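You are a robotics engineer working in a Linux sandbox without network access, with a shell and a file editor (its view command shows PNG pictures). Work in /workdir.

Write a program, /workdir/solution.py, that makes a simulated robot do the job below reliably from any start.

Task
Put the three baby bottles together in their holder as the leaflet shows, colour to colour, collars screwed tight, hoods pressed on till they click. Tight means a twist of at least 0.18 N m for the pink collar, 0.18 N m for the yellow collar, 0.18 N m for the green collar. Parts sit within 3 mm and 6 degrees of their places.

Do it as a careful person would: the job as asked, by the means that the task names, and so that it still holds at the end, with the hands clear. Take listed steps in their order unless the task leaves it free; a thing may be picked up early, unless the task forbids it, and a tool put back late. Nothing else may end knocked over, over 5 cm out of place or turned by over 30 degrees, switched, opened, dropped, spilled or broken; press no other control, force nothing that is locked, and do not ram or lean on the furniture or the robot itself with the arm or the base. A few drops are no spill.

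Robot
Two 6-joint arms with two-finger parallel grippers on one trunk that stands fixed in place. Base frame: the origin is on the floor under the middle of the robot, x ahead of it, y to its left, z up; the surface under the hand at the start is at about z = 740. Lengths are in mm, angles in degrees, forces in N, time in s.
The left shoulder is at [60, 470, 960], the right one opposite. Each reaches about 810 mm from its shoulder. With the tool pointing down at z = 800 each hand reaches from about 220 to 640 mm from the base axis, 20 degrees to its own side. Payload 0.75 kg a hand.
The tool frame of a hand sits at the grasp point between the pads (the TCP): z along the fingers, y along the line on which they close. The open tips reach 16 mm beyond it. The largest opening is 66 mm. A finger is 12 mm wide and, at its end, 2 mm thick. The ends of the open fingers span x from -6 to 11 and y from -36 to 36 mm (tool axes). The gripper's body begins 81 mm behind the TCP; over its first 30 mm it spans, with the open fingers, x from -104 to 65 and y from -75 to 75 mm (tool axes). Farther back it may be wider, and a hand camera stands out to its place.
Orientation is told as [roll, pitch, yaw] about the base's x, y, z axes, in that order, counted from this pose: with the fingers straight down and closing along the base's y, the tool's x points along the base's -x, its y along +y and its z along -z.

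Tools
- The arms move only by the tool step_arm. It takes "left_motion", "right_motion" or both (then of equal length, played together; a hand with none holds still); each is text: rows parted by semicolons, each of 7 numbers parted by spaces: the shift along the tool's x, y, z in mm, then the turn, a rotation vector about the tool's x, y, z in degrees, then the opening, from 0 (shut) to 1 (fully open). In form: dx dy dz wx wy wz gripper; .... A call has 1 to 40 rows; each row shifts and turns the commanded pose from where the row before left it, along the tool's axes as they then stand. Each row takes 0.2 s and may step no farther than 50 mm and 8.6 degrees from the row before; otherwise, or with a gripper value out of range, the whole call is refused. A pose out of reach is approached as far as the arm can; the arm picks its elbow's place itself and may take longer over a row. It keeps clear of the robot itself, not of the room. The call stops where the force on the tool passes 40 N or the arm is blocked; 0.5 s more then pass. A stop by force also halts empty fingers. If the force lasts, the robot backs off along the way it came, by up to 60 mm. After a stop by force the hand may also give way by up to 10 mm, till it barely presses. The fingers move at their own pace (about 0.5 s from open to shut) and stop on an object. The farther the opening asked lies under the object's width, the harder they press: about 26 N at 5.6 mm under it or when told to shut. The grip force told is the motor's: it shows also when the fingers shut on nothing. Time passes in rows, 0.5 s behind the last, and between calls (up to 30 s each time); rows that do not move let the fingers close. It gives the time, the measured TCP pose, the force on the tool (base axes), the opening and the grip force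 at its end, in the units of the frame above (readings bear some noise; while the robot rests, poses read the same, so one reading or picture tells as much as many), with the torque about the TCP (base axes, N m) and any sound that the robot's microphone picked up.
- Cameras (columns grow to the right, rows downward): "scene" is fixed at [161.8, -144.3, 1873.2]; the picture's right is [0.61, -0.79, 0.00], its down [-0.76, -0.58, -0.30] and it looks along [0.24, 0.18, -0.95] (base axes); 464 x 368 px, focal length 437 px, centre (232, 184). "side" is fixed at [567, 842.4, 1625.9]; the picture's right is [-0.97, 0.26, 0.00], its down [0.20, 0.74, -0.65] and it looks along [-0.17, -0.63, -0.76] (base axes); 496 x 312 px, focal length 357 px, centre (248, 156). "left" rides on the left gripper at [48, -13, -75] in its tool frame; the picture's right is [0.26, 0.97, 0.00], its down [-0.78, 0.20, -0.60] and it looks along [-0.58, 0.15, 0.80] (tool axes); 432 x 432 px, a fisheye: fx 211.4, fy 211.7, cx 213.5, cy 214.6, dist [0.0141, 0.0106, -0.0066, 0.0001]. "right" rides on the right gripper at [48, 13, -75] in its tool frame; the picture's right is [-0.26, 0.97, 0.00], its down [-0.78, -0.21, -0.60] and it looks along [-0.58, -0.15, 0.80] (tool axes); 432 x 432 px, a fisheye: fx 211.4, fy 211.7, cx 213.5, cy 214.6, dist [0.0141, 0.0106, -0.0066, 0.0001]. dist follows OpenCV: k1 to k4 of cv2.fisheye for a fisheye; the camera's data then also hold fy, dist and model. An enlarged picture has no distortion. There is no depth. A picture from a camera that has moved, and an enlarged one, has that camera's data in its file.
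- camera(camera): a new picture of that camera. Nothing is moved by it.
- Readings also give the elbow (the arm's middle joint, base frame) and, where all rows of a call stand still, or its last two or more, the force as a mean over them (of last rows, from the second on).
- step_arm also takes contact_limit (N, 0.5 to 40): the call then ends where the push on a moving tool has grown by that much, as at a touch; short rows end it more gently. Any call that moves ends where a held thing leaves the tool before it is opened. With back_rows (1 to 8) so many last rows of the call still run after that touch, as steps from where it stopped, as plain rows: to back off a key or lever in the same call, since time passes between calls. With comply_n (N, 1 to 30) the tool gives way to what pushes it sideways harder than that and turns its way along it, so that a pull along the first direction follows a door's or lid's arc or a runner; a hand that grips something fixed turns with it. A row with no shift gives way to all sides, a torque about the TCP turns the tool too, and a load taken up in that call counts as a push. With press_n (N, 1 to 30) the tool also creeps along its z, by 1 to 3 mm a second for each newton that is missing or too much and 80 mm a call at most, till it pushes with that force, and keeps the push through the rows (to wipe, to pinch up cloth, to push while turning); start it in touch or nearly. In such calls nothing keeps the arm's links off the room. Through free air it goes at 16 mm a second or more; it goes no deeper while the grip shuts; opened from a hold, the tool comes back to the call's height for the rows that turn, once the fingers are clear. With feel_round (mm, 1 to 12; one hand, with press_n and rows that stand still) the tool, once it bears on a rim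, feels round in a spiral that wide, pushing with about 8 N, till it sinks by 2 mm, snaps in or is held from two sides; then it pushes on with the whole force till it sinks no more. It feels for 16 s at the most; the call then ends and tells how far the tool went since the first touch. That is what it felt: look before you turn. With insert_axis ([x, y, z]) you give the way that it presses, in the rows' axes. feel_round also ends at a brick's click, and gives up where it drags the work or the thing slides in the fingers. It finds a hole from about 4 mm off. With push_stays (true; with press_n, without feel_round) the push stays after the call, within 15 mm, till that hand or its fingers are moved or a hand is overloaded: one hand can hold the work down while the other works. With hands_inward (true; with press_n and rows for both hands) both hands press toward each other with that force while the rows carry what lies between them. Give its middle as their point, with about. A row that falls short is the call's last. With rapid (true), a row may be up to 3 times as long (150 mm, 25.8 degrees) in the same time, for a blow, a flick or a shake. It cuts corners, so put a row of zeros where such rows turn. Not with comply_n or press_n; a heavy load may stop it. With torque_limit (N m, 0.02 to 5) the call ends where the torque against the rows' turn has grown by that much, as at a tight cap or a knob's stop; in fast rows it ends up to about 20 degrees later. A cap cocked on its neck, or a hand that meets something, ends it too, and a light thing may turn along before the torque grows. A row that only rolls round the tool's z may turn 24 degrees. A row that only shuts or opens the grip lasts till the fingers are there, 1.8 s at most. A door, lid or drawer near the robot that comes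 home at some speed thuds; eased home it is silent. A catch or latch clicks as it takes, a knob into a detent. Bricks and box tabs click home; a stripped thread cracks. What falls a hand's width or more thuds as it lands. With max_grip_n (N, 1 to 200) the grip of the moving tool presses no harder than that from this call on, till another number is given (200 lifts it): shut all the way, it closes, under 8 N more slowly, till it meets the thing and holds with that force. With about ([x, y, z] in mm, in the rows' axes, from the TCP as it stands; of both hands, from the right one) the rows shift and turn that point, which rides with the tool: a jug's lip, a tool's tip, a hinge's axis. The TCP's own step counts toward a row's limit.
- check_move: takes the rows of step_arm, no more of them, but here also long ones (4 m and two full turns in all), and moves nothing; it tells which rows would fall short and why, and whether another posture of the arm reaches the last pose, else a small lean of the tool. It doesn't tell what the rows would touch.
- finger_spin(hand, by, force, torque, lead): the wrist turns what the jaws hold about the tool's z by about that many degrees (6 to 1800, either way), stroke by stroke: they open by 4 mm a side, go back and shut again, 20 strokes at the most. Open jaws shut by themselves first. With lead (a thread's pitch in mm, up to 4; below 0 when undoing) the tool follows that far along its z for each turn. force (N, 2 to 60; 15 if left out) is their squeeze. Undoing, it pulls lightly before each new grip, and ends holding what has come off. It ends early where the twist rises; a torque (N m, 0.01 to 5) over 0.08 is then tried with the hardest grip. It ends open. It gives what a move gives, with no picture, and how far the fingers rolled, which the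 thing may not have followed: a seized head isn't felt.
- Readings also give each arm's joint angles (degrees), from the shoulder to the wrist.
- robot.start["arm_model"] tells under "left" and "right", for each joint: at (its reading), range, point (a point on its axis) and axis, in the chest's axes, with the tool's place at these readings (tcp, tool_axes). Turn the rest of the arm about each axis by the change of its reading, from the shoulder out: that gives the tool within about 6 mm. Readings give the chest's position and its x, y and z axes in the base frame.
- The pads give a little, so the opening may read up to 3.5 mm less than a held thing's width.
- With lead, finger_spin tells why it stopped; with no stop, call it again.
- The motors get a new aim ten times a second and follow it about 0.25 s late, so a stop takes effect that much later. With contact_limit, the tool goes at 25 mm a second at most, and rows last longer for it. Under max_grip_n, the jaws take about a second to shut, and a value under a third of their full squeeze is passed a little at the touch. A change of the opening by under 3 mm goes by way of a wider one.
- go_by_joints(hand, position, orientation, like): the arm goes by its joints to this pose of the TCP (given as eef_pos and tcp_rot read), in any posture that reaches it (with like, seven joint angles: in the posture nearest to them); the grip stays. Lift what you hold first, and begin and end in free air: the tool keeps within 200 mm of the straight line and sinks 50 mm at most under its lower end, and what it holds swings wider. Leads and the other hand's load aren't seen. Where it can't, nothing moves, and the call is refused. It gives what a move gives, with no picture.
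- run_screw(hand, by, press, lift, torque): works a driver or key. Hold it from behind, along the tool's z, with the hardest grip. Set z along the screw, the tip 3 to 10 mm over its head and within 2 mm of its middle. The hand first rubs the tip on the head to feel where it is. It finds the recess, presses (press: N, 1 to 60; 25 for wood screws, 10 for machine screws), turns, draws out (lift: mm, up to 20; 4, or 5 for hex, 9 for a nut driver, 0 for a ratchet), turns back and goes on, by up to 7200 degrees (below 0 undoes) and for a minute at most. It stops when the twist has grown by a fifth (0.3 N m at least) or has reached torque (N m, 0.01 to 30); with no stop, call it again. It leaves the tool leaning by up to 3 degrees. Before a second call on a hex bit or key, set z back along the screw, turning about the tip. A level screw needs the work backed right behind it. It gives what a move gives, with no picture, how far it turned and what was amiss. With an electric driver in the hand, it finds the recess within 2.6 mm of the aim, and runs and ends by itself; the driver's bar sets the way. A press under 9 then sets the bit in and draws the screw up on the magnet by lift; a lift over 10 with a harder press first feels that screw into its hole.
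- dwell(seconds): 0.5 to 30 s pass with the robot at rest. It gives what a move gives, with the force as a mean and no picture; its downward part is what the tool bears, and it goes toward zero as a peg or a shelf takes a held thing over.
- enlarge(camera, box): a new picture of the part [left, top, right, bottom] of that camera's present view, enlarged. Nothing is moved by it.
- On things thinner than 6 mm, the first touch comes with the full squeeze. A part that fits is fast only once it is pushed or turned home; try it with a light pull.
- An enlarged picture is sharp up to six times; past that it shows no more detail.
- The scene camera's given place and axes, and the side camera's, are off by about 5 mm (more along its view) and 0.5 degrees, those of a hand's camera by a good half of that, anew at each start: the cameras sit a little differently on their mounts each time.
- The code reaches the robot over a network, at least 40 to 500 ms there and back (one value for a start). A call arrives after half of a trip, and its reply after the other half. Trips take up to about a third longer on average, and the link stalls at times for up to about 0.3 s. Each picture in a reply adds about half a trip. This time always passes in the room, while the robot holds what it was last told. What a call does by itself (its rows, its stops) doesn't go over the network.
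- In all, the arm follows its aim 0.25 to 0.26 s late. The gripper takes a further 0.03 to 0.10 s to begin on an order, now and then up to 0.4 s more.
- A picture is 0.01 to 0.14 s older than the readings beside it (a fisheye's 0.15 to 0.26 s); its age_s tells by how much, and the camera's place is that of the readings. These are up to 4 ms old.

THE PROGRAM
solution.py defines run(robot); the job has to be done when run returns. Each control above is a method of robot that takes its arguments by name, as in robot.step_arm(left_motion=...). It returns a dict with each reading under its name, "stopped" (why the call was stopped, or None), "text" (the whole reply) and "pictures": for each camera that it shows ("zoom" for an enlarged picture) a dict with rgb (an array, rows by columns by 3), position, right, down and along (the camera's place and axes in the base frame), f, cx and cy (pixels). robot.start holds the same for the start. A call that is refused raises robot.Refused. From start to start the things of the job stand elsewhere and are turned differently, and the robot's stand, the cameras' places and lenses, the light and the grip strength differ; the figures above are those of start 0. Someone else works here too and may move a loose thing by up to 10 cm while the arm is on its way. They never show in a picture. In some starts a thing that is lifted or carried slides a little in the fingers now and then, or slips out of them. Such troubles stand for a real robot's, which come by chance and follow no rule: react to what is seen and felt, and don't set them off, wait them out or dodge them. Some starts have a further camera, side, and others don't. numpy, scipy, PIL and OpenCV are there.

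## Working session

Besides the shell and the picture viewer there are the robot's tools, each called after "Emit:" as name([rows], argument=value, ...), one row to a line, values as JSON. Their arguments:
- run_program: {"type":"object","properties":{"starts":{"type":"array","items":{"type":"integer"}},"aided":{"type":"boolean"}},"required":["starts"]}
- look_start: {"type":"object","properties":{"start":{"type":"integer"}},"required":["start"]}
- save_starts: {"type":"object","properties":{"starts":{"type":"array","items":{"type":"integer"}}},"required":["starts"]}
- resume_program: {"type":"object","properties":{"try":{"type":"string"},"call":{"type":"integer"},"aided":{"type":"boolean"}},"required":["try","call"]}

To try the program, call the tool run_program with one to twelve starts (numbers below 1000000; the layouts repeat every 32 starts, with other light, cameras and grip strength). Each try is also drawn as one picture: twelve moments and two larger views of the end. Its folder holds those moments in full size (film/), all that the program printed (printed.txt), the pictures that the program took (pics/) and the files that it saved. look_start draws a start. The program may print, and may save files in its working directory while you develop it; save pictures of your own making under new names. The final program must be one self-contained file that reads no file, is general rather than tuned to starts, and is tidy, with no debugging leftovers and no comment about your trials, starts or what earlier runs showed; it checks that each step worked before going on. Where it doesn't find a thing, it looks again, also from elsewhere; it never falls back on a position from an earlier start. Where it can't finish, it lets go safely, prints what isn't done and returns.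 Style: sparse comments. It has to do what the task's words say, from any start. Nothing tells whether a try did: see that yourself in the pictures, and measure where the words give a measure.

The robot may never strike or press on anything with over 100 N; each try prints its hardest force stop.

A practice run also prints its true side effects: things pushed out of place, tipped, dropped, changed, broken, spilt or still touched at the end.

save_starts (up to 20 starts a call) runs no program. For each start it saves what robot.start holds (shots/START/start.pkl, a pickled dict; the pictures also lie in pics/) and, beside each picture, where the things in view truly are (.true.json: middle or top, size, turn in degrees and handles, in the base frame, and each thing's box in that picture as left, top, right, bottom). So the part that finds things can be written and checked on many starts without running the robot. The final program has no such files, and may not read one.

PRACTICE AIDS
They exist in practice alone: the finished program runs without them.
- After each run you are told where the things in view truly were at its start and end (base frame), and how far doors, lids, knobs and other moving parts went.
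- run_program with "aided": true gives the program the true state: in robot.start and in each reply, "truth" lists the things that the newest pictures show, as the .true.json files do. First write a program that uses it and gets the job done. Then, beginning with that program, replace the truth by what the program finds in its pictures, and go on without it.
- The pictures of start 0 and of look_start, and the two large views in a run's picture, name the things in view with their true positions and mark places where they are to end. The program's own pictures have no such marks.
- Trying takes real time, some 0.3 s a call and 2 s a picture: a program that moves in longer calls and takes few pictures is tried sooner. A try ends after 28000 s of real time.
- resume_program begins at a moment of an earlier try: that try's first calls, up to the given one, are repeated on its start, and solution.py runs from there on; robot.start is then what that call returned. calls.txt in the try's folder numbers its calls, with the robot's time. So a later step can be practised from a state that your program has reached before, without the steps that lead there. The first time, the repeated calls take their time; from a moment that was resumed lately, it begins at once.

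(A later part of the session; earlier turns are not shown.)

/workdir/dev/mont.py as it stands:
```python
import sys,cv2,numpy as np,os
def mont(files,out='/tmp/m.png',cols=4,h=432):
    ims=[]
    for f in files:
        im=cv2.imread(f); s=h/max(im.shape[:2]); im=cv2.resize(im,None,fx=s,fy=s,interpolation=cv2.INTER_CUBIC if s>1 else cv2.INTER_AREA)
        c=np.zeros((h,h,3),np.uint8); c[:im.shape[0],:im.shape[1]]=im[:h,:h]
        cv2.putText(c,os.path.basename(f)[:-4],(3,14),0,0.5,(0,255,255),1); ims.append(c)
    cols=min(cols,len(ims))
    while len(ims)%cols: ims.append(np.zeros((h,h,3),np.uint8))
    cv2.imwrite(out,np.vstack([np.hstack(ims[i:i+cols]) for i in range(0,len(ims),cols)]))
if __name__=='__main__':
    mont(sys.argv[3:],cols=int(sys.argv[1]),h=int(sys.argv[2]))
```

Emit:
run_program(starts=[0,1,4,9], aided=true)

```text
start 0: the program ran to its end; ended at 133 s after 125 calls; force stops 0; side effects: none; picture: runs/005_start0/film.png
truly, at the start (base frame, mm): bottle holder middle [290.0, 150.0, 759.0], turned -86.0 degrees; pink-banded feeding bottle middle [544.0, 249.0, 792.0], turned 57.0 degrees; vent tube middle [719.0, 346.0, 774.0], turned 12.0 degrees; teat middle [557.0, -60.0, 759.0], turned 161.0 degrees; yellow-banded feeding bottle middle [354.0, 559.0, 792.0], turned -54.0 degrees; vent tube middle [431.0, 180.0, 774.0], turned 90.0 degrees; teat middle [495.0, 117.0, 759.0], turned 63.0 degrees; green-banded feeding bottle middle [494.0, 21.0, 792.0], turned -52.0 degrees; vent tube middle [325.0, 345.0, 774.0], turned 135.0 degrees; teat middle [607.0, -209.0, 759.0], turned -33.0 degrees; pink collar middle [404.0, -144.0, 752.0], turned -14.0 degrees; pink hood middle [387.0, -267.0, 764.0], turned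 19.0 degrees; yellow collar middle [399.0, -16.0, 752.0], turned -175.0 degrees; yellow hood middle [706.0, -258.0, 764.0], turned -162.0 degrees; green collar middle [289.0, -302.0, 752.0], turned -8.0 degrees; green hood middle [593.0, 152.0, 764.0], turned -95.0 degrees
truly, at the end (base frame, mm): bottle holder middle [290.0, 150.0, 759.0], turned -86.0 degrees; pink-banded feeding bottle middle [544.0, 249.0, 792.0], turned 57.0 degrees; vent tube middle [719.0, 346.0, 774.0], turned 12.0 degrees; teat middle [557.0, -60.0, 759.0], turned 161.0 degrees; yellow-banded feeding bottle middle [354.0, 559.0, 792.0], turned -54.0 degrees; vent tube middle [431.0, 180.0, 774.0], turned 90.0 degrees; teat middle [495.0, 117.0, 759.0], turned 63.0 degrees; green-banded feeding bottle middle [494.0, 21.0, 792.0], turned -52.0 degrees; vent tube middle [325.0, 345.0, 774.0], turned 135.0 degrees; teat middle [607.0, -209.0, 759.0], turned -33.0 degrees; pink collar middle [404.0, -144.0, 752.0], turned -14.0 degrees; pink hood middle [387.0, -267.0, 764.0], turned 19.0 degrees; yellow collar middle [399.0, -16.0, 752.0], turned -175.0 degrees; yellow hood middle [706.0, -258.0, 764.0], turned -162.0 degrees; green collar middle [289.0, -302.0, 752.0], turned -8.0 degrees; green hood middle [593.0, 152.0, 764.0], turned -95.0 degrees

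start 1: the program ran to its end; ended at 137 s after 125 calls; force stops 0; side effects: none; picture: runs/005_start1/film.png
truly, at the start (base frame, mm): bottle holder middle [523.0, 178.0, 759.0], turned -90.0 degrees; pink-banded feeding bottle middle [316.0, 510.0, 792.0], turned 99.0 degrees; vent tube middle [379.0, 603.0, 774.0], turned -98.0 degrees; teat middle [307.0, -91.0, 759.0], turned 27.0 degrees; yellow-banded feeding bottle middle [409.0, 347.0, 792.0], turned -12.0 degrees; vent tube middle [466.0, 539.0, 774.0], turned -170.0 degrees; teat middle [316.0, 88.0, 759.0], turned 55.0 degrees; green-banded feeding bottle middle [411.0, 447.0, 792.0], turned -44.0 degrees; vent tube middle [631.0, 272.0, 774.0], turned 173.0 degrees; teat middle [406.0, 59.0, 759.0], turned -22.0 degrees; pink collar middle [420.0, -60.0, 752.0], turned 21.0 degrees; pink hood middle [353.0, 223.0, 764.0], turned 145.0 degrees; yellow collar middle [577.0, -52.0, 752.0], turned -76.0 degrees; yellow hood middle [617.0, 49.0, 764.0], turned 175.0 degrees; green collar middle [572.0, -137.0, 752.0], turned -103.0 degrees; green hood middle [525.0, -250.0, 764.0], turned -133.0 degrees
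truly, at the end (base frame, mm): bottle holder middle [523.0, 178.0, 759.0], turned -90.0 degrees; pink-banded feeding bottle middle [316.0, 510.0, 792.0], turned 99.0 degrees; vent tube middle [379.0, 603.0, 774.0], turned -98.0 degrees; teat middle [307.0, -91.0, 759.0], turned 27.0 degrees; yellow-banded feeding bottle middle [409.0, 347.0, 792.0], turned -12.0 degrees; vent tube middle [466.0, 539.0, 774.0], turned -170.0 degrees; teat middle [316.0, 88.0, 759.0], turned 55.0 degrees; green-banded feeding bottle middle [411.0, 447.0, 792.0], turned -44.0 degrees; vent tube middle [631.0, 272.0, 774.0], turned 173.0 degrees; teat middle [406.0, 59.0, 759.0], turned -22.0 degrees; pink collar middle [420.0, -60.0, 752.0], turned 21.0 degrees; pink hood middle [353.0, 223.0, 764.0], turned 145.0 degrees; yellow collar middle [577.0, -52.0, 752.0], turned -76.0 degrees; yellow hood middle [617.0, 49.0, 764.0], turned 175.0 degrees; green collar middle [572.0, -137.0, 752.0], turned -103.0 degrees; green hood middle [525.0, -250.0, 764.0], turned -133.0 degrees

start 4: the program ran to its end; ended at 154 s after 125 calls; force stops 0; side effects: none; picture: runs/005_start4/film.png
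truly, at the start (base frame, mm): bottle holder middle [501.0, 202.0, 759.0], turned -82.0 degrees; pink-banded feeding bottle middle [479.0, 456.0, 792.0], turned -68.0 degrees; vent tube middle [501.0, 537.0, 774.0], turned -97.0 degrees; teat middle [630.0, 185.0, 759.0], turned 97.0 degrees; yellow-banded feeding bottle middle [594.0, 635.0, 792.0], turned -77.0 degrees; vent tube middle [314.0, 457.0, 774.0], turned 35.0 degrees; teat middle [371.0, -133.0, 759.0], turned -179.0 degrees; green-banded feeding bottle middle [324.0, 309.0, 792.0], turned 70.0 degrees; vent tube middle [368.0, 385.0, 774.0], turned -80.0 degrees; teat middle [400.0, -28.0, 759.0], turned 79.0 degrees; pink collar middle [639.0, -115.0, 752.0], turned 167.0 degrees; pink hood middle [522.0, -141.0, 764.0], turned 54.0 degrees; yellow collar middle [505.0, -14.0, 752.0], turned 19.0 degrees; yellow hood middle [405.0, -235.0, 764.0], turned -4.0 degrees; green collar middle [340.0, 151.0, 752.0], turned -12.0 degrees; green hood middle [651.0, -223.0, 764.0], turned -46.0 degrees
truly, at the end (base frame, mm): bottle holder middle [501.0, 202.0, 759.0], turned -82.0 degrees; pink-banded feeding bottle middle [479.0, 456.0, 792.0], turned -68.0 degrees; vent tube middle [501.0, 537.0, 774.0], turned -97.0 degrees; teat middle [630.0, 185.0, 759.0], turned 97.0 degrees; yellow-banded feeding bottle middle [594.0, 635.0, 792.0], turned -77.0 degrees; vent tube middle [314.0, 457.0, 774.0], turned 35.0 degrees; teat middle [371.0, -133.0, 759.0], turned -179.0 degrees; green-banded feeding bottle middle [324.0, 309.0, 792.0], turned 70.0 degrees; vent tube middle [368.0, 385.0, 774.0], turned -80.0 degrees; teat middle [400.0, -28.0, 759.0], turned 79.0 degrees; pink collar middle [639.0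, -115.0, 752.0], turned 167.0 degrees; pink hood middle [522.0, -141.0, 764.0], turned 54.0 degrees; yellow collar middle [505.0, -14.0, 752.0], turned 19.0 degrees; yellow hood middle [405.0, -235.0, 764.0], turned -4.0 degrees; green collar middle [340.0, 151.0, 752.0], turned -12.0 degrees; green hood middle [651.0, -223.0, 764.0], turned -46.0 degrees

start 9: the program ran to its end; ended at 126 s after 125 calls; force stops 0; side effects: none; picture: runs/005_start9/film.png
truly, at the start (base frame, mm): bottle holder middle [490.0, 167.0, 759.0], turned -75.0 degrees; pink-banded feeding bottle middle [360.0, 337.0, 792.0], turned 176.0 degrees; vent tube middle [653.0, 488.0, 774.0], turned -19.0 degrees; teat middle [396.0, -190.0, 759.0], turned 56.0 degrees; yellow-banded feeding bottle middle [339.0, 438.0, 792.0], turned 176.0 degrees; vent tube middle [660.0, 268.0, 774.0], turned -126.0 degrees; teat middle [536.0, -92.0, 759.0], turned -169.0 degrees; green-banded feeding bottle middle [452.0, 406.0, 792.0], turned 73.0 degrees; vent tube middle [450.0, 623.0, 774.0], turned 20.0 degrees; teat middle [631.0, -87.0, 759.0], turned 79.0 degrees; pink collar middle [644.0, 49.0, 752.0], turned 115.0 degrees; pink hood middle [471.0, -164.0, 764.0], turned 76.0 degrees; yellow collar middle [341.0, 85.0, 752.0], turned -3.0 degrees; yellow hood middle [572.0, -244.0, 764.0], turned -160.0 degrees; green collar middle [316.0, -104.0, 752.0], turned -65.0 degrees; green hood middle [648.0, 154.0, 764.0], turned 137.0 degrees
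truly, at the end (base frame, mm): bottle holder middle [490.0, 167.0, 759.0], turned -75.0 degrees; pink-banded feeding bottle middle [360.0, 337.0, 792.0], turned 176.0 degrees; vent tube middle [653.0, 488.0, 774.0], turned -19.0 degrees; teat middle [396.0, -190.0, 759.0], turned 56.0 degrees; yellow-banded feeding bottle middle [339.0, 438.0, 792.0], turned 176.0 degrees; vent tube middle [660.0, 268.0, 774.0], turned -126.0 degrees; teat middle [536.0, -92.0, 759.0], turned -169.0 degrees; green-banded feeding bottle middle [452.0, 406.0, 792.0], turned 73.0 degrees; vent tube middle [450.0, 623.0, 774.0], turned 20.0 degrees; teat middle [631.0, -87.0, 759.0], turned 79.0 degrees; pink collar middle [644.0, 49.0, 752.0], turned 115.0 degrees; pink hood middle [471.0, -164.0, 764.0], turned 76.0 degrees; yellow collar middle [341.0, 85.0, 752.0], turned -3.0 degrees; yellow hood middle [572.0, -244.0, 764.0], turned -160.0 degrees; green collar middle [316.0, -104.0, 752.0], turned -65.0 degrees; green hood middle [648.0, 154.0, 764.0], turned 137.0 degrees
```

```bash
cd /workdir; ls -la runs/*/ | head -80; df -h .
```

```text
runs/002_start0/:
total 852
drwxr-xr-x 4 agent agent   4096 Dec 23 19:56 .
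drwxr-xr-x 8 agent agent   4096 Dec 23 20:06 ..
-rw-r--r-- 1 agent agent    161 Jan  1  1970 calls.txt
drwxr-xr-x 2 agent agent   4096 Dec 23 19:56 film
-rw-r--r-- 1 agent agent 839456 Jan  1  1970 film.png
drwxr-xr-x 2 agent agent   4096 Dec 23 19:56 pics
-rw-r--r-- 1 agent agent   7954 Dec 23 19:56 printed.txt
-rw-r--r-- 1 agent agent    895 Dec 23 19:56 solution.py

runs/004_start0/:
total 1124
drwxr-xr-x 4 agent agent    4096 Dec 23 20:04 .
drwxr-xr-x 8 agent agent    4096 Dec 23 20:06 ..
-rw-r--r-- 1 agent agent     519 Jan  1  1970 calls.txt
drwxr-xr-x 2 agent agent    4096 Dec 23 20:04 film
-rw-r--r-- 1 agent agent 1114294 Jan  1  1970 film.png
drwxr-xr-x 2 agent agent    4096 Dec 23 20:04 pics
-rw-r--r-- 1 agent agent    6406 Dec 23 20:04 printed.txt
-rw-r--r-- 1 agent agent    2349 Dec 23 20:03 solution.py

runs/005_start0/:
total 26292
drwxr-xr-x 4 agent agent     4096 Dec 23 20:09 .
drwxr-xr-x 8 agent agent     4096 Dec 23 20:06 ..
-rw-r--r-- 1 agent agent     2393 Jan  1  1970 calls.txt
drwxr-xr-x 2 agent agent     4096 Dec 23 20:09 film
-rw-r--r-- 1 agent agent  1421110 Jan  1  1970 film.png
-rw-r--r-- 1 agent agent 25474367 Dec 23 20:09 log.pkl
drwxr-xr-x 2 agent agent     4096 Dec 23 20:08 pics
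-rw-r--r-- 1 agent agent        0 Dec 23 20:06 printed.txt
-rw-r--r-- 1 agent agent     1434 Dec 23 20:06 solution.py

runs/005_start1/:
total 26172
drwxr-xr-x 4 agent agent     4096 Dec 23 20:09 .
drwxr-xr-x 8 agent agent     4096 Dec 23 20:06 ..
-rw-r--r-- 1 agent agent     2397 Jan  1  1970 calls.txt
drwxr-xr-x 2 agent agent     4096 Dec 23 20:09 film
-rw-r--r-- 1 agent agent  1297424 Jan  1  1970 film.png
-rw-r--r-- 1 agent agent 25474314 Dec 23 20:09 log.pkl
drwxr-xr-x 2 agent agent     4096 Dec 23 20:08 pics
-rw-r--r-- 1 agent agent        0 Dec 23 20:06 printed.txt
-rw-r--r-- 1 agent agent     1434 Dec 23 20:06 solution.py

runs/005_start4/:
total 26208
drwxr-xr-x 4 agent agent     4096 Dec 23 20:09 .
drwxr-xr-x 8 agent agent     4096 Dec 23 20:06 ..
-rw-r--r-- 1 agent agent     2406 Jan  1  1970 calls.txt
drwxr-xr-x 2 agent agent     4096 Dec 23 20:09 film
-rw-r--r-- 1 agent agent  1333784 Jan  1  1970 film.png
-rw-r--r-- 1 agent agent 25474209 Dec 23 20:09 log.pkl
drwxr-xr-x 2 agent agent     4096 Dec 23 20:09 pics
-rw-r--r-- 1 agent agent        0 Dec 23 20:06 printed.txt
-rw-r--r-- 1 agent agent     1434 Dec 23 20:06 solution.py

runs/005_start9/:
total 26180
drwxr-xr-x 4 agent agent     4096 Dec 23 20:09 .
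drwxr-xr-x 8 agent agent     4096 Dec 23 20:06 ..
-rw-r--r-- 1 agent agent     2388 Jan  1  1970 calls.txt
drwxr-xr-x 2 agent agent     4096 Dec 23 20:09 film
-rw-r--r-- 1 agent agent  1306357 Jan  1  1970 film.png
-rw-r--r-- 1 agent agent 25474491 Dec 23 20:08 log.pkl
drwxr-xr-x 2 agent agent     4096 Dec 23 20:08 pics
-rw-r--r-- 1 agent agent        0 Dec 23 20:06 printed.txt
-rw-r--r-- 1 agent agent     1434 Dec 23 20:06 solution.py
Filesystem      Size  Used Avail Use% Mounted on
/dev/vda        252G  1.6G   80G   2% /
```

```bash
cd /workdir; cat > solution.py <<'E'
import time, numpy as np, pickle, cv2
from scipy.spatial.transform import Rotation as Ro
def run(robot):
    log=[('start',{},robot.start)]
    def call(name,**k):
        try:
            r=getattr(robot,name)(**k)
        except robot.Refused as e:
            print(name,k,'REFUSED',e); return None
        log.append((name,k,r)); return r
    def proj(p,X):
        R=np.array([p['right'],p['down'],p['along']]); c=R@(np.array(X)-p['position'])
        if 'dist' in p:
            th=np.arctan2(np.hypot(c[0],c[1]),c[2]); u=c[:2]/np.hypot(c[0],c[1])*th*(1+0.0141*th*th)
        else: u=c[:2]/c[2]
        return u*p['f']+[p['cx'],p['cy']], np.linalg.norm(c)
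    def look(hand,X,az,z,dist,size,tilt=50):
        p=[X[0]-dist*np.cos(np.radians(az)),X[1]-dist*np.sin(np.radians(az))]
        o=[0,-tilt,az-(9 if hand=='left' else -9)]
        call('go_by_joints',hand=hand,position=[float(p[0]),float(p[1]),930],orientation=o)
        call('go_by_joints',hand=hand,position=[float(p[0]),float(p[1]),z],orientation=o)
        call('dwell',seconds=0.5)
        pic=call('camera',camera=hand)['pictures'][hand]
        u,d=proj(pic,X); h=211*size/d
        call('enlarge',camera=hand,box=[int(u[0]-h),int(u[1]-h),int(u[0]+h),int(u[1]+h)])
        call('go_by_joints',hand=hand,position=[float(p[0]),float(p[1]),930],orientation=o)
    look('right',[289,-302,752],45,790,70,50)
    look('right',[387,-267,764],70,790,90,55)
    look('right',[607,-209,759],45,790,70,45)
    look('right',[289,-302,752],45,830,10,50,10)
    call('go_by_joints',hand='right',position=[250,-550,1050],orientation=[0,0,0])
    look('left',[325,345,780],-40,800,80,60)
    look('left',[325,345,790],-40,850,10,45,10)
    look('left',[284,235,770],-75,810,80,60,45)
    look('left',[290,150,770],-55,850,0,60,0)
    r=call('camera',camera='scene')
    X=[t for t in r['truth'] if t['name'].startswith('pink-b')][0]['centre']
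    look('left',X,-25,830,90,75)
    look('left',X,-25,890,0,45,0)
    call('go_by_joints',hand='left',position=[250,650,1050],orientation=[0,0,0])
    pickle.dump(log,open('log.pkl','wb'))
E
```

```text
(no output)
```

Emit:
run_program(starts=[0], aided=true)

```text
start 0: the program ran to its end; ended at 64 s after 63 calls; force stops 0; side effects: none; picture: runs/006_start0/film.png
truly, at the start (base frame, mm): bottle holder middle [290.0, 150.0, 759.0], turned -86.0 degrees; pink-banded feeding bottle middle [544.0, 249.0, 792.0], turned 57.0 degrees; vent tube middle [719.0, 346.0, 774.0], turned 12.0 degrees; teat middle [557.0, -60.0, 759.0], turned 161.0 degrees; yellow-banded feeding bottle middle [354.0, 559.0, 792.0], turned -54.0 degrees; vent tube middle [431.0, 180.0, 774.0], turned 90.0 degrees; teat middle [495.0, 117.0, 759.0], turned 63.0 degrees; green-banded feeding bottle middle [494.0, 21.0, 792.0], turned -52.0 degrees; vent tube middle [325.0, 345.0, 774.0], turned 135.0 degrees; teat middle [607.0, -209.0, 759.0], turned -33.0 degrees; pink collar middle [404.0, -144.0, 752.0], turned -14.0 degrees; pink hood middle [387.0, -267.0, 764.0], turned 19.0 degrees; yellow collar middle [399.0, -16.0, 752.0], turned -175.0 degrees; yellow hood middle [706.0, -258.0, 764.0], turned -162.0 degrees; green collar middle [289.0, -302.0, 752.0], turned -8.0 degrees; green hood middle [593.0, 152.0, 764.0], turned -95.0 degrees
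truly, at the end (base frame, mm): bottle holder middle [290.0, 150.0, 759.0], turned -86.0 degrees; pink-banded feeding bottle middle [544.0, 249.0, 792.0], turned 57.0 degrees; vent tube middle [719.0, 346.0, 774.0], turned 12.0 degrees; teat middle [557.0, -60.0, 759.0], turned 161.0 degrees; yellow-banded feeding bottle middle [354.0, 559.0, 792.0], turned -54.0 degrees; vent tube middle [431.0, 180.0, 774.0], turned 90.0 degrees; teat middle [495.0, 117.0, 759.0], turned 63.0 degrees; green-banded feeding bottle middle [494.0, 21.0, 792.0], turned -52.0 degrees; vent tube middle [325.0, 345.0, 774.0], turned 135.0 degrees; teat middle [607.0, -209.0, 759.0], turned -33.0 degrees; pink collar middle [404.0, -144.0, 752.0], turned -14.0 degrees; pink hood middle [387.0, -267.0, 764.0], turned 19.0 degrees; yellow collar middle [399.0, -16.0, 752.0], turned -175.0 degrees; yellow hood middle [706.0, -258.0, 764.0], turned -162.0 degrees; green collar middle [289.0, -302.0, 752.0], turned -8.0 degrees; green hood middle [593.0, 152.0, 764.0], turned -95.0 degrees
go_by_joints {'hand': 'right', 'position': [239.50252531694167, -351.49747468305833, 790], 'orientation': [0, -50, 54]} REFUSED it found no way there; nothing moved
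go_by_joints {'hand': 'left', 'position': [263.71644455048175, 396.4230087749231, 800], 'orientation': [0, -50, -49]} REFUSED it found no way there; nothing moved
```

```bash
cd /workdir; d=$(ls -d runs/* | tail -1); cat $d/printed.txt; python3 dev/mont.py 4 480 $d/pics/*zoom.png
```

```text
go_by_joints {'hand': 'right', 'position': [239.50252531694167, -351.49747468305833, 790], 'orientation': [0, -50, 54]} REFUSED it found no way there; nothing moved
go_by_joints {'hand': 'left', 'position': [263.71644455048175, 396.4230087749231, 800], 'orientation': [0, -50, -49]} REFUSED it found no way there; nothing moved
```

View /tmp/m.png

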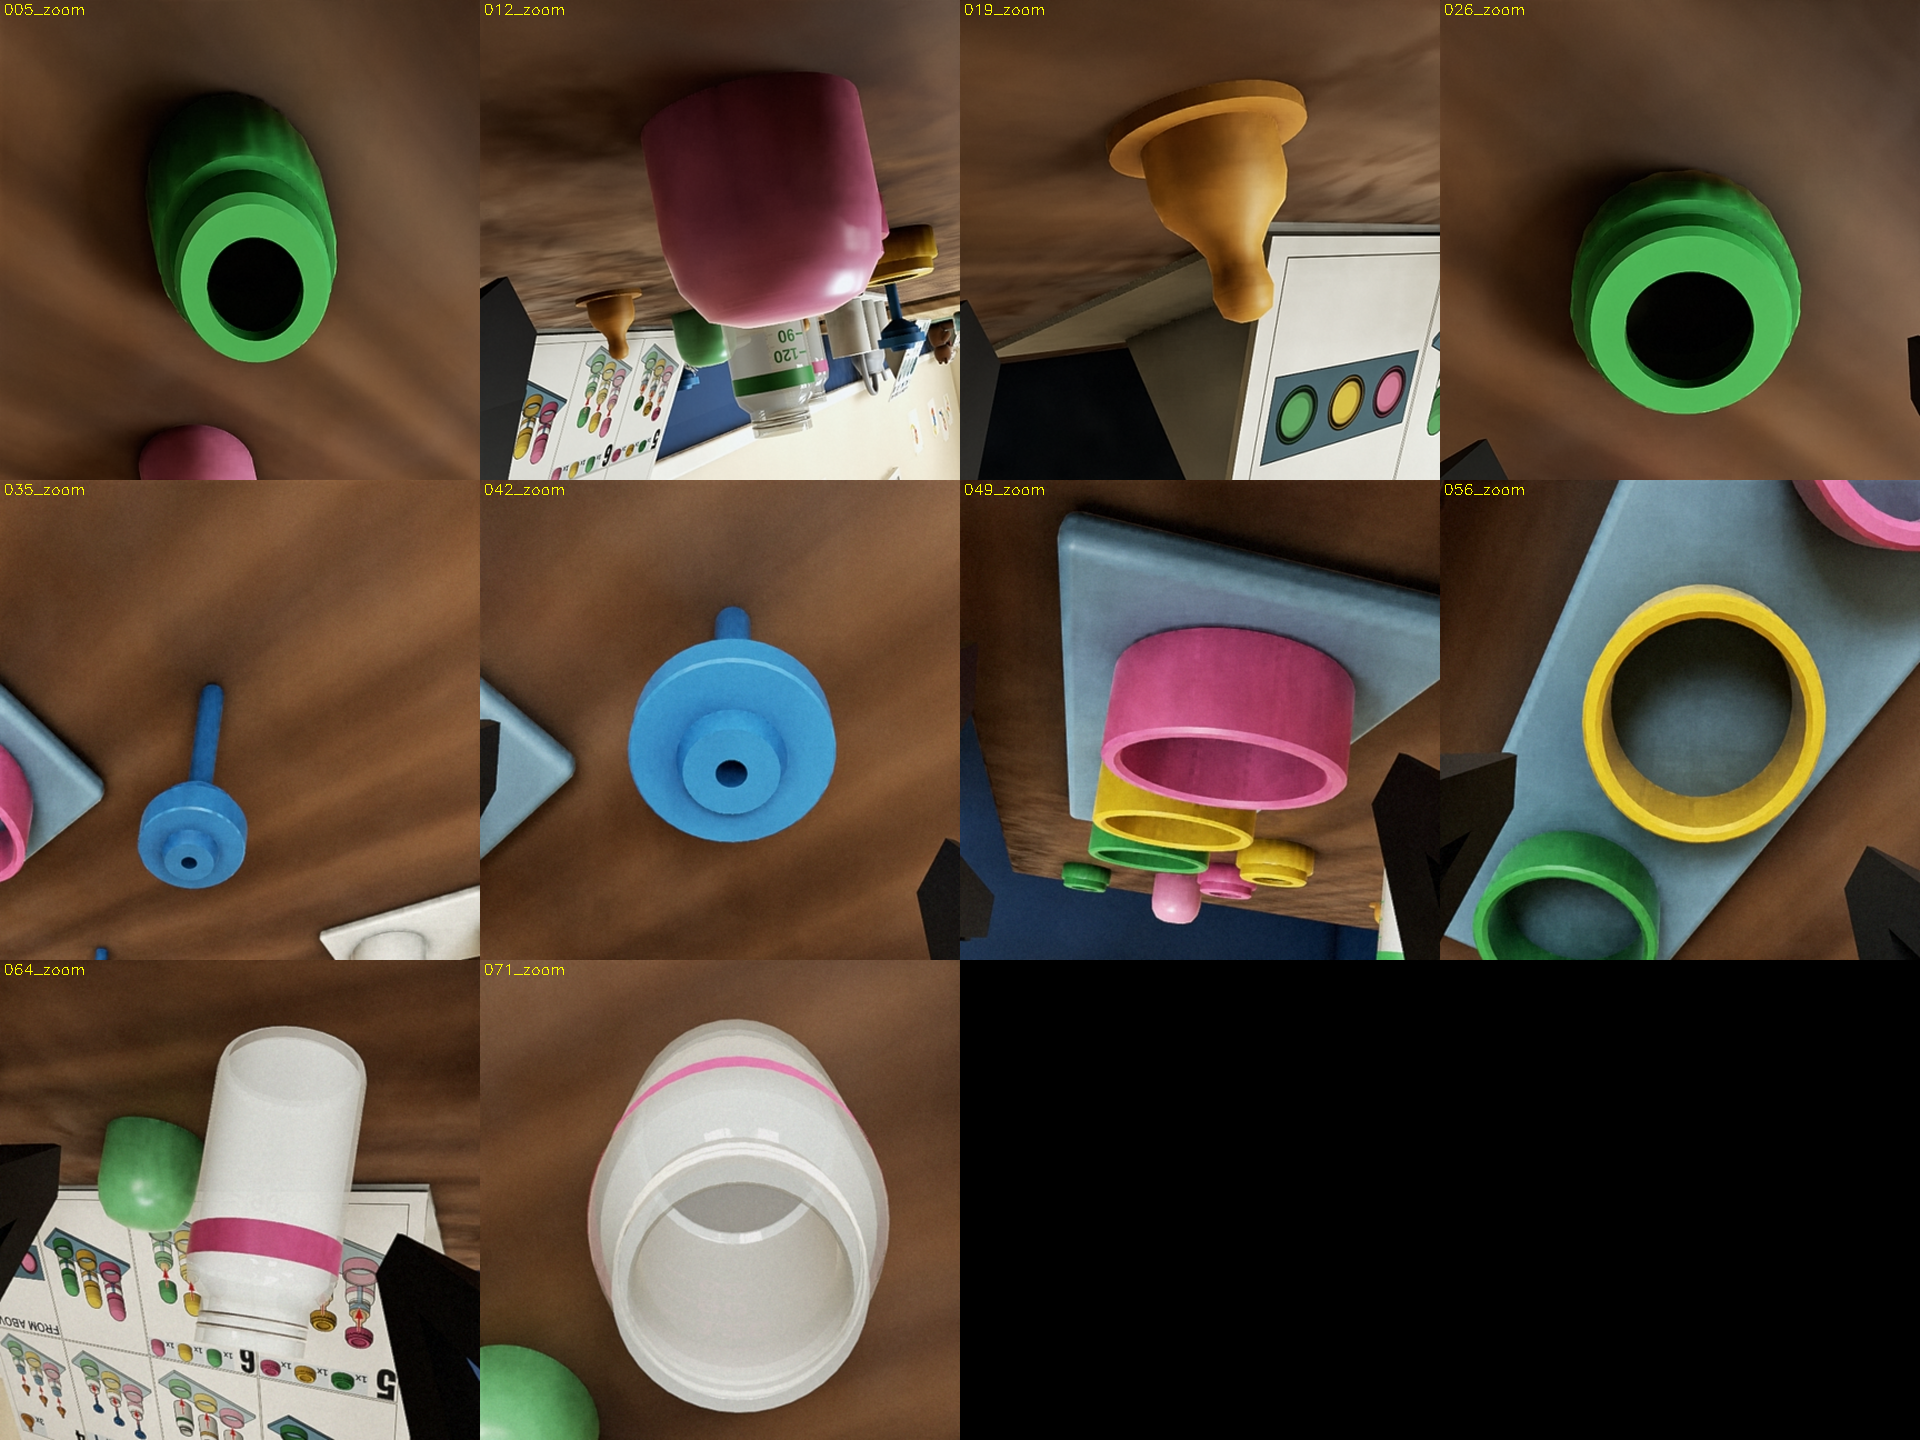

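```bash
cd /workdir; cat > dev/colstat.py <<'E'
import pickle,cv2,numpy as np,json,glob,collections
S=collections.defaultdict(list)
for s in list(range(16))+list(range(32,48)):
    d=pickle.load(open(f'shots/{s}/start.pkl','rb'))
    for cam in('scene','left','right'):
        im=d['pictures'][cam]['rgb']; hsv=cv2.cvtColor(im.astype(np.float32)/255,cv2.COLOR_RGB2HSV)
        for t in json.load(open(f'shots/{s}/pics/000_{cam}.true.json'))['things']:
            l,tp,r,b=t['box']
            if min(r-l,b-tp)<12 or 'bottle' in t['name']: continue
            p=hsv[tp:b+1,l:r+1].reshape(-1,3); c=p[:,1]*p[:,2]
            q=p[c>np.percentile(c,60)]; q=q.copy(); q[q[:,0]>300,0]-=360
            S[t['name']].append(np.median(q,0))
        if cam=='scene':
            m=(hsv[...,0]<40)&(hsv[...,1]>.3)&(hsv[...,2]<.6)&(hsv[...,2]>.1); S['wood'].append(np.median(hsv[m],0))
for k,v in S.items():
    v=np.array(v); print(k,len(v),*[np.round(np.percentile(v[:,i],[2,10,50,90,98]),2) for i in range(3)])
E
python3 dev/colstat.py; python3 -c "import torch" ; python3 -c "import matplotlib; print(matplotlib.__version__)"; python3 --version
```

```text
Python 3.13.15Traceback (most recent call last):
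  File "/workdir/dev/colstat.py", line 8, in <module>
    l,tp,r,b=t['box']
             ~^^^^^^^
KeyError: 'box'
Traceback (most recent call last):
  File "<string>", line 1, in <module>
    import torch
ModuleNotFoundError: No module named 'torch'
Traceback (most recent call last):
  File "<string>", line 1, in <module>
    import matplotlib; print(matplotlib.__version__)
    ^^^^^^^^^^^^^^^^^
ModuleNotFoundError: No module named 'matplotlib'
```

```bash
cd /workdir; sed -i "s/l,tp,r,b=t\['box'\]/l,tp,r,b=t.get('box',(0,0,0,0))/" dev/colstat.py; python3 dev/colstat.py
```

```text
Traceback (most recent call last):
  File "/workdir/dev/colstat.py", line 11, in <module>
    q=p[c>np.percentile(c,60)]; q=q.copy(); q[q[:,0]>300,0]-=360
          ~~~~~~~~~~~~~^^^^^^
IndexError: index -1 is out of bounds for axis 0 with size 0
```

```bash
cd /workdir; sed -i "s/            q=p\[c>np/            if not len(p): continue\n            q=p[c>=np/" dev/colstat.py; python3 dev/colstat.py 2>&1 | tail -12
```

```text
vent tube 180 [ 22.49  25.38 207.12 210.   211.54] [0.45 0.51 0.66 0.73 0.75] [0.33 0.44 0.64 0.84 0.93]
teat 220 [26.58 28.12 32.99 37.64 39.15] [0.66 0.68 0.74 0.81 0.85] [0.35 0.49 0.66 0.81 0.9 ]
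pink collar 75 [-31.1  -25.58 -19.33 -13.75  -8.31] [0.43 0.49 0.57 0.65 0.7 ] [0.36 0.51 0.72 0.87 0.93]
pink hood 81 [-33.55 -26.75 -17.05  -5.58   9.53] [0.32 0.36 0.43 0.52 0.56] [0.4  0.61 0.79 0.9  0.95]
yellow hood 71 [37.62 41.98 46.86 50.84 52.78] [0.59 0.61 0.68 0.74 0.8 ] [0.57 0.69 0.82 0.94 0.98]
green collar 84 [ 24.53 110.1  120.86 127.65 130.77] [0.47 0.5  0.57 0.64 0.73] [0.22 0.29 0.48 0.65 0.76]
green hood 76 [ 95.58 107.39 120.9  131.12 135.27] [0.31 0.36 0.4  0.43 0.5 ] [0.37 0.54 0.67 0.77 0.82]
wood 32 [20.14 21.86 23.37 26.02 26.27] [0.54 0.55 0.62 0.68 0.69] [0.2  0.23 0.27 0.33 0.35]
yellow collar 90 [31.67 38.02 43.9  48.69 51.09] [0.67 0.7  0.79 0.85 0.89] [0.32 0.5  0.72 0.88 0.95]
```

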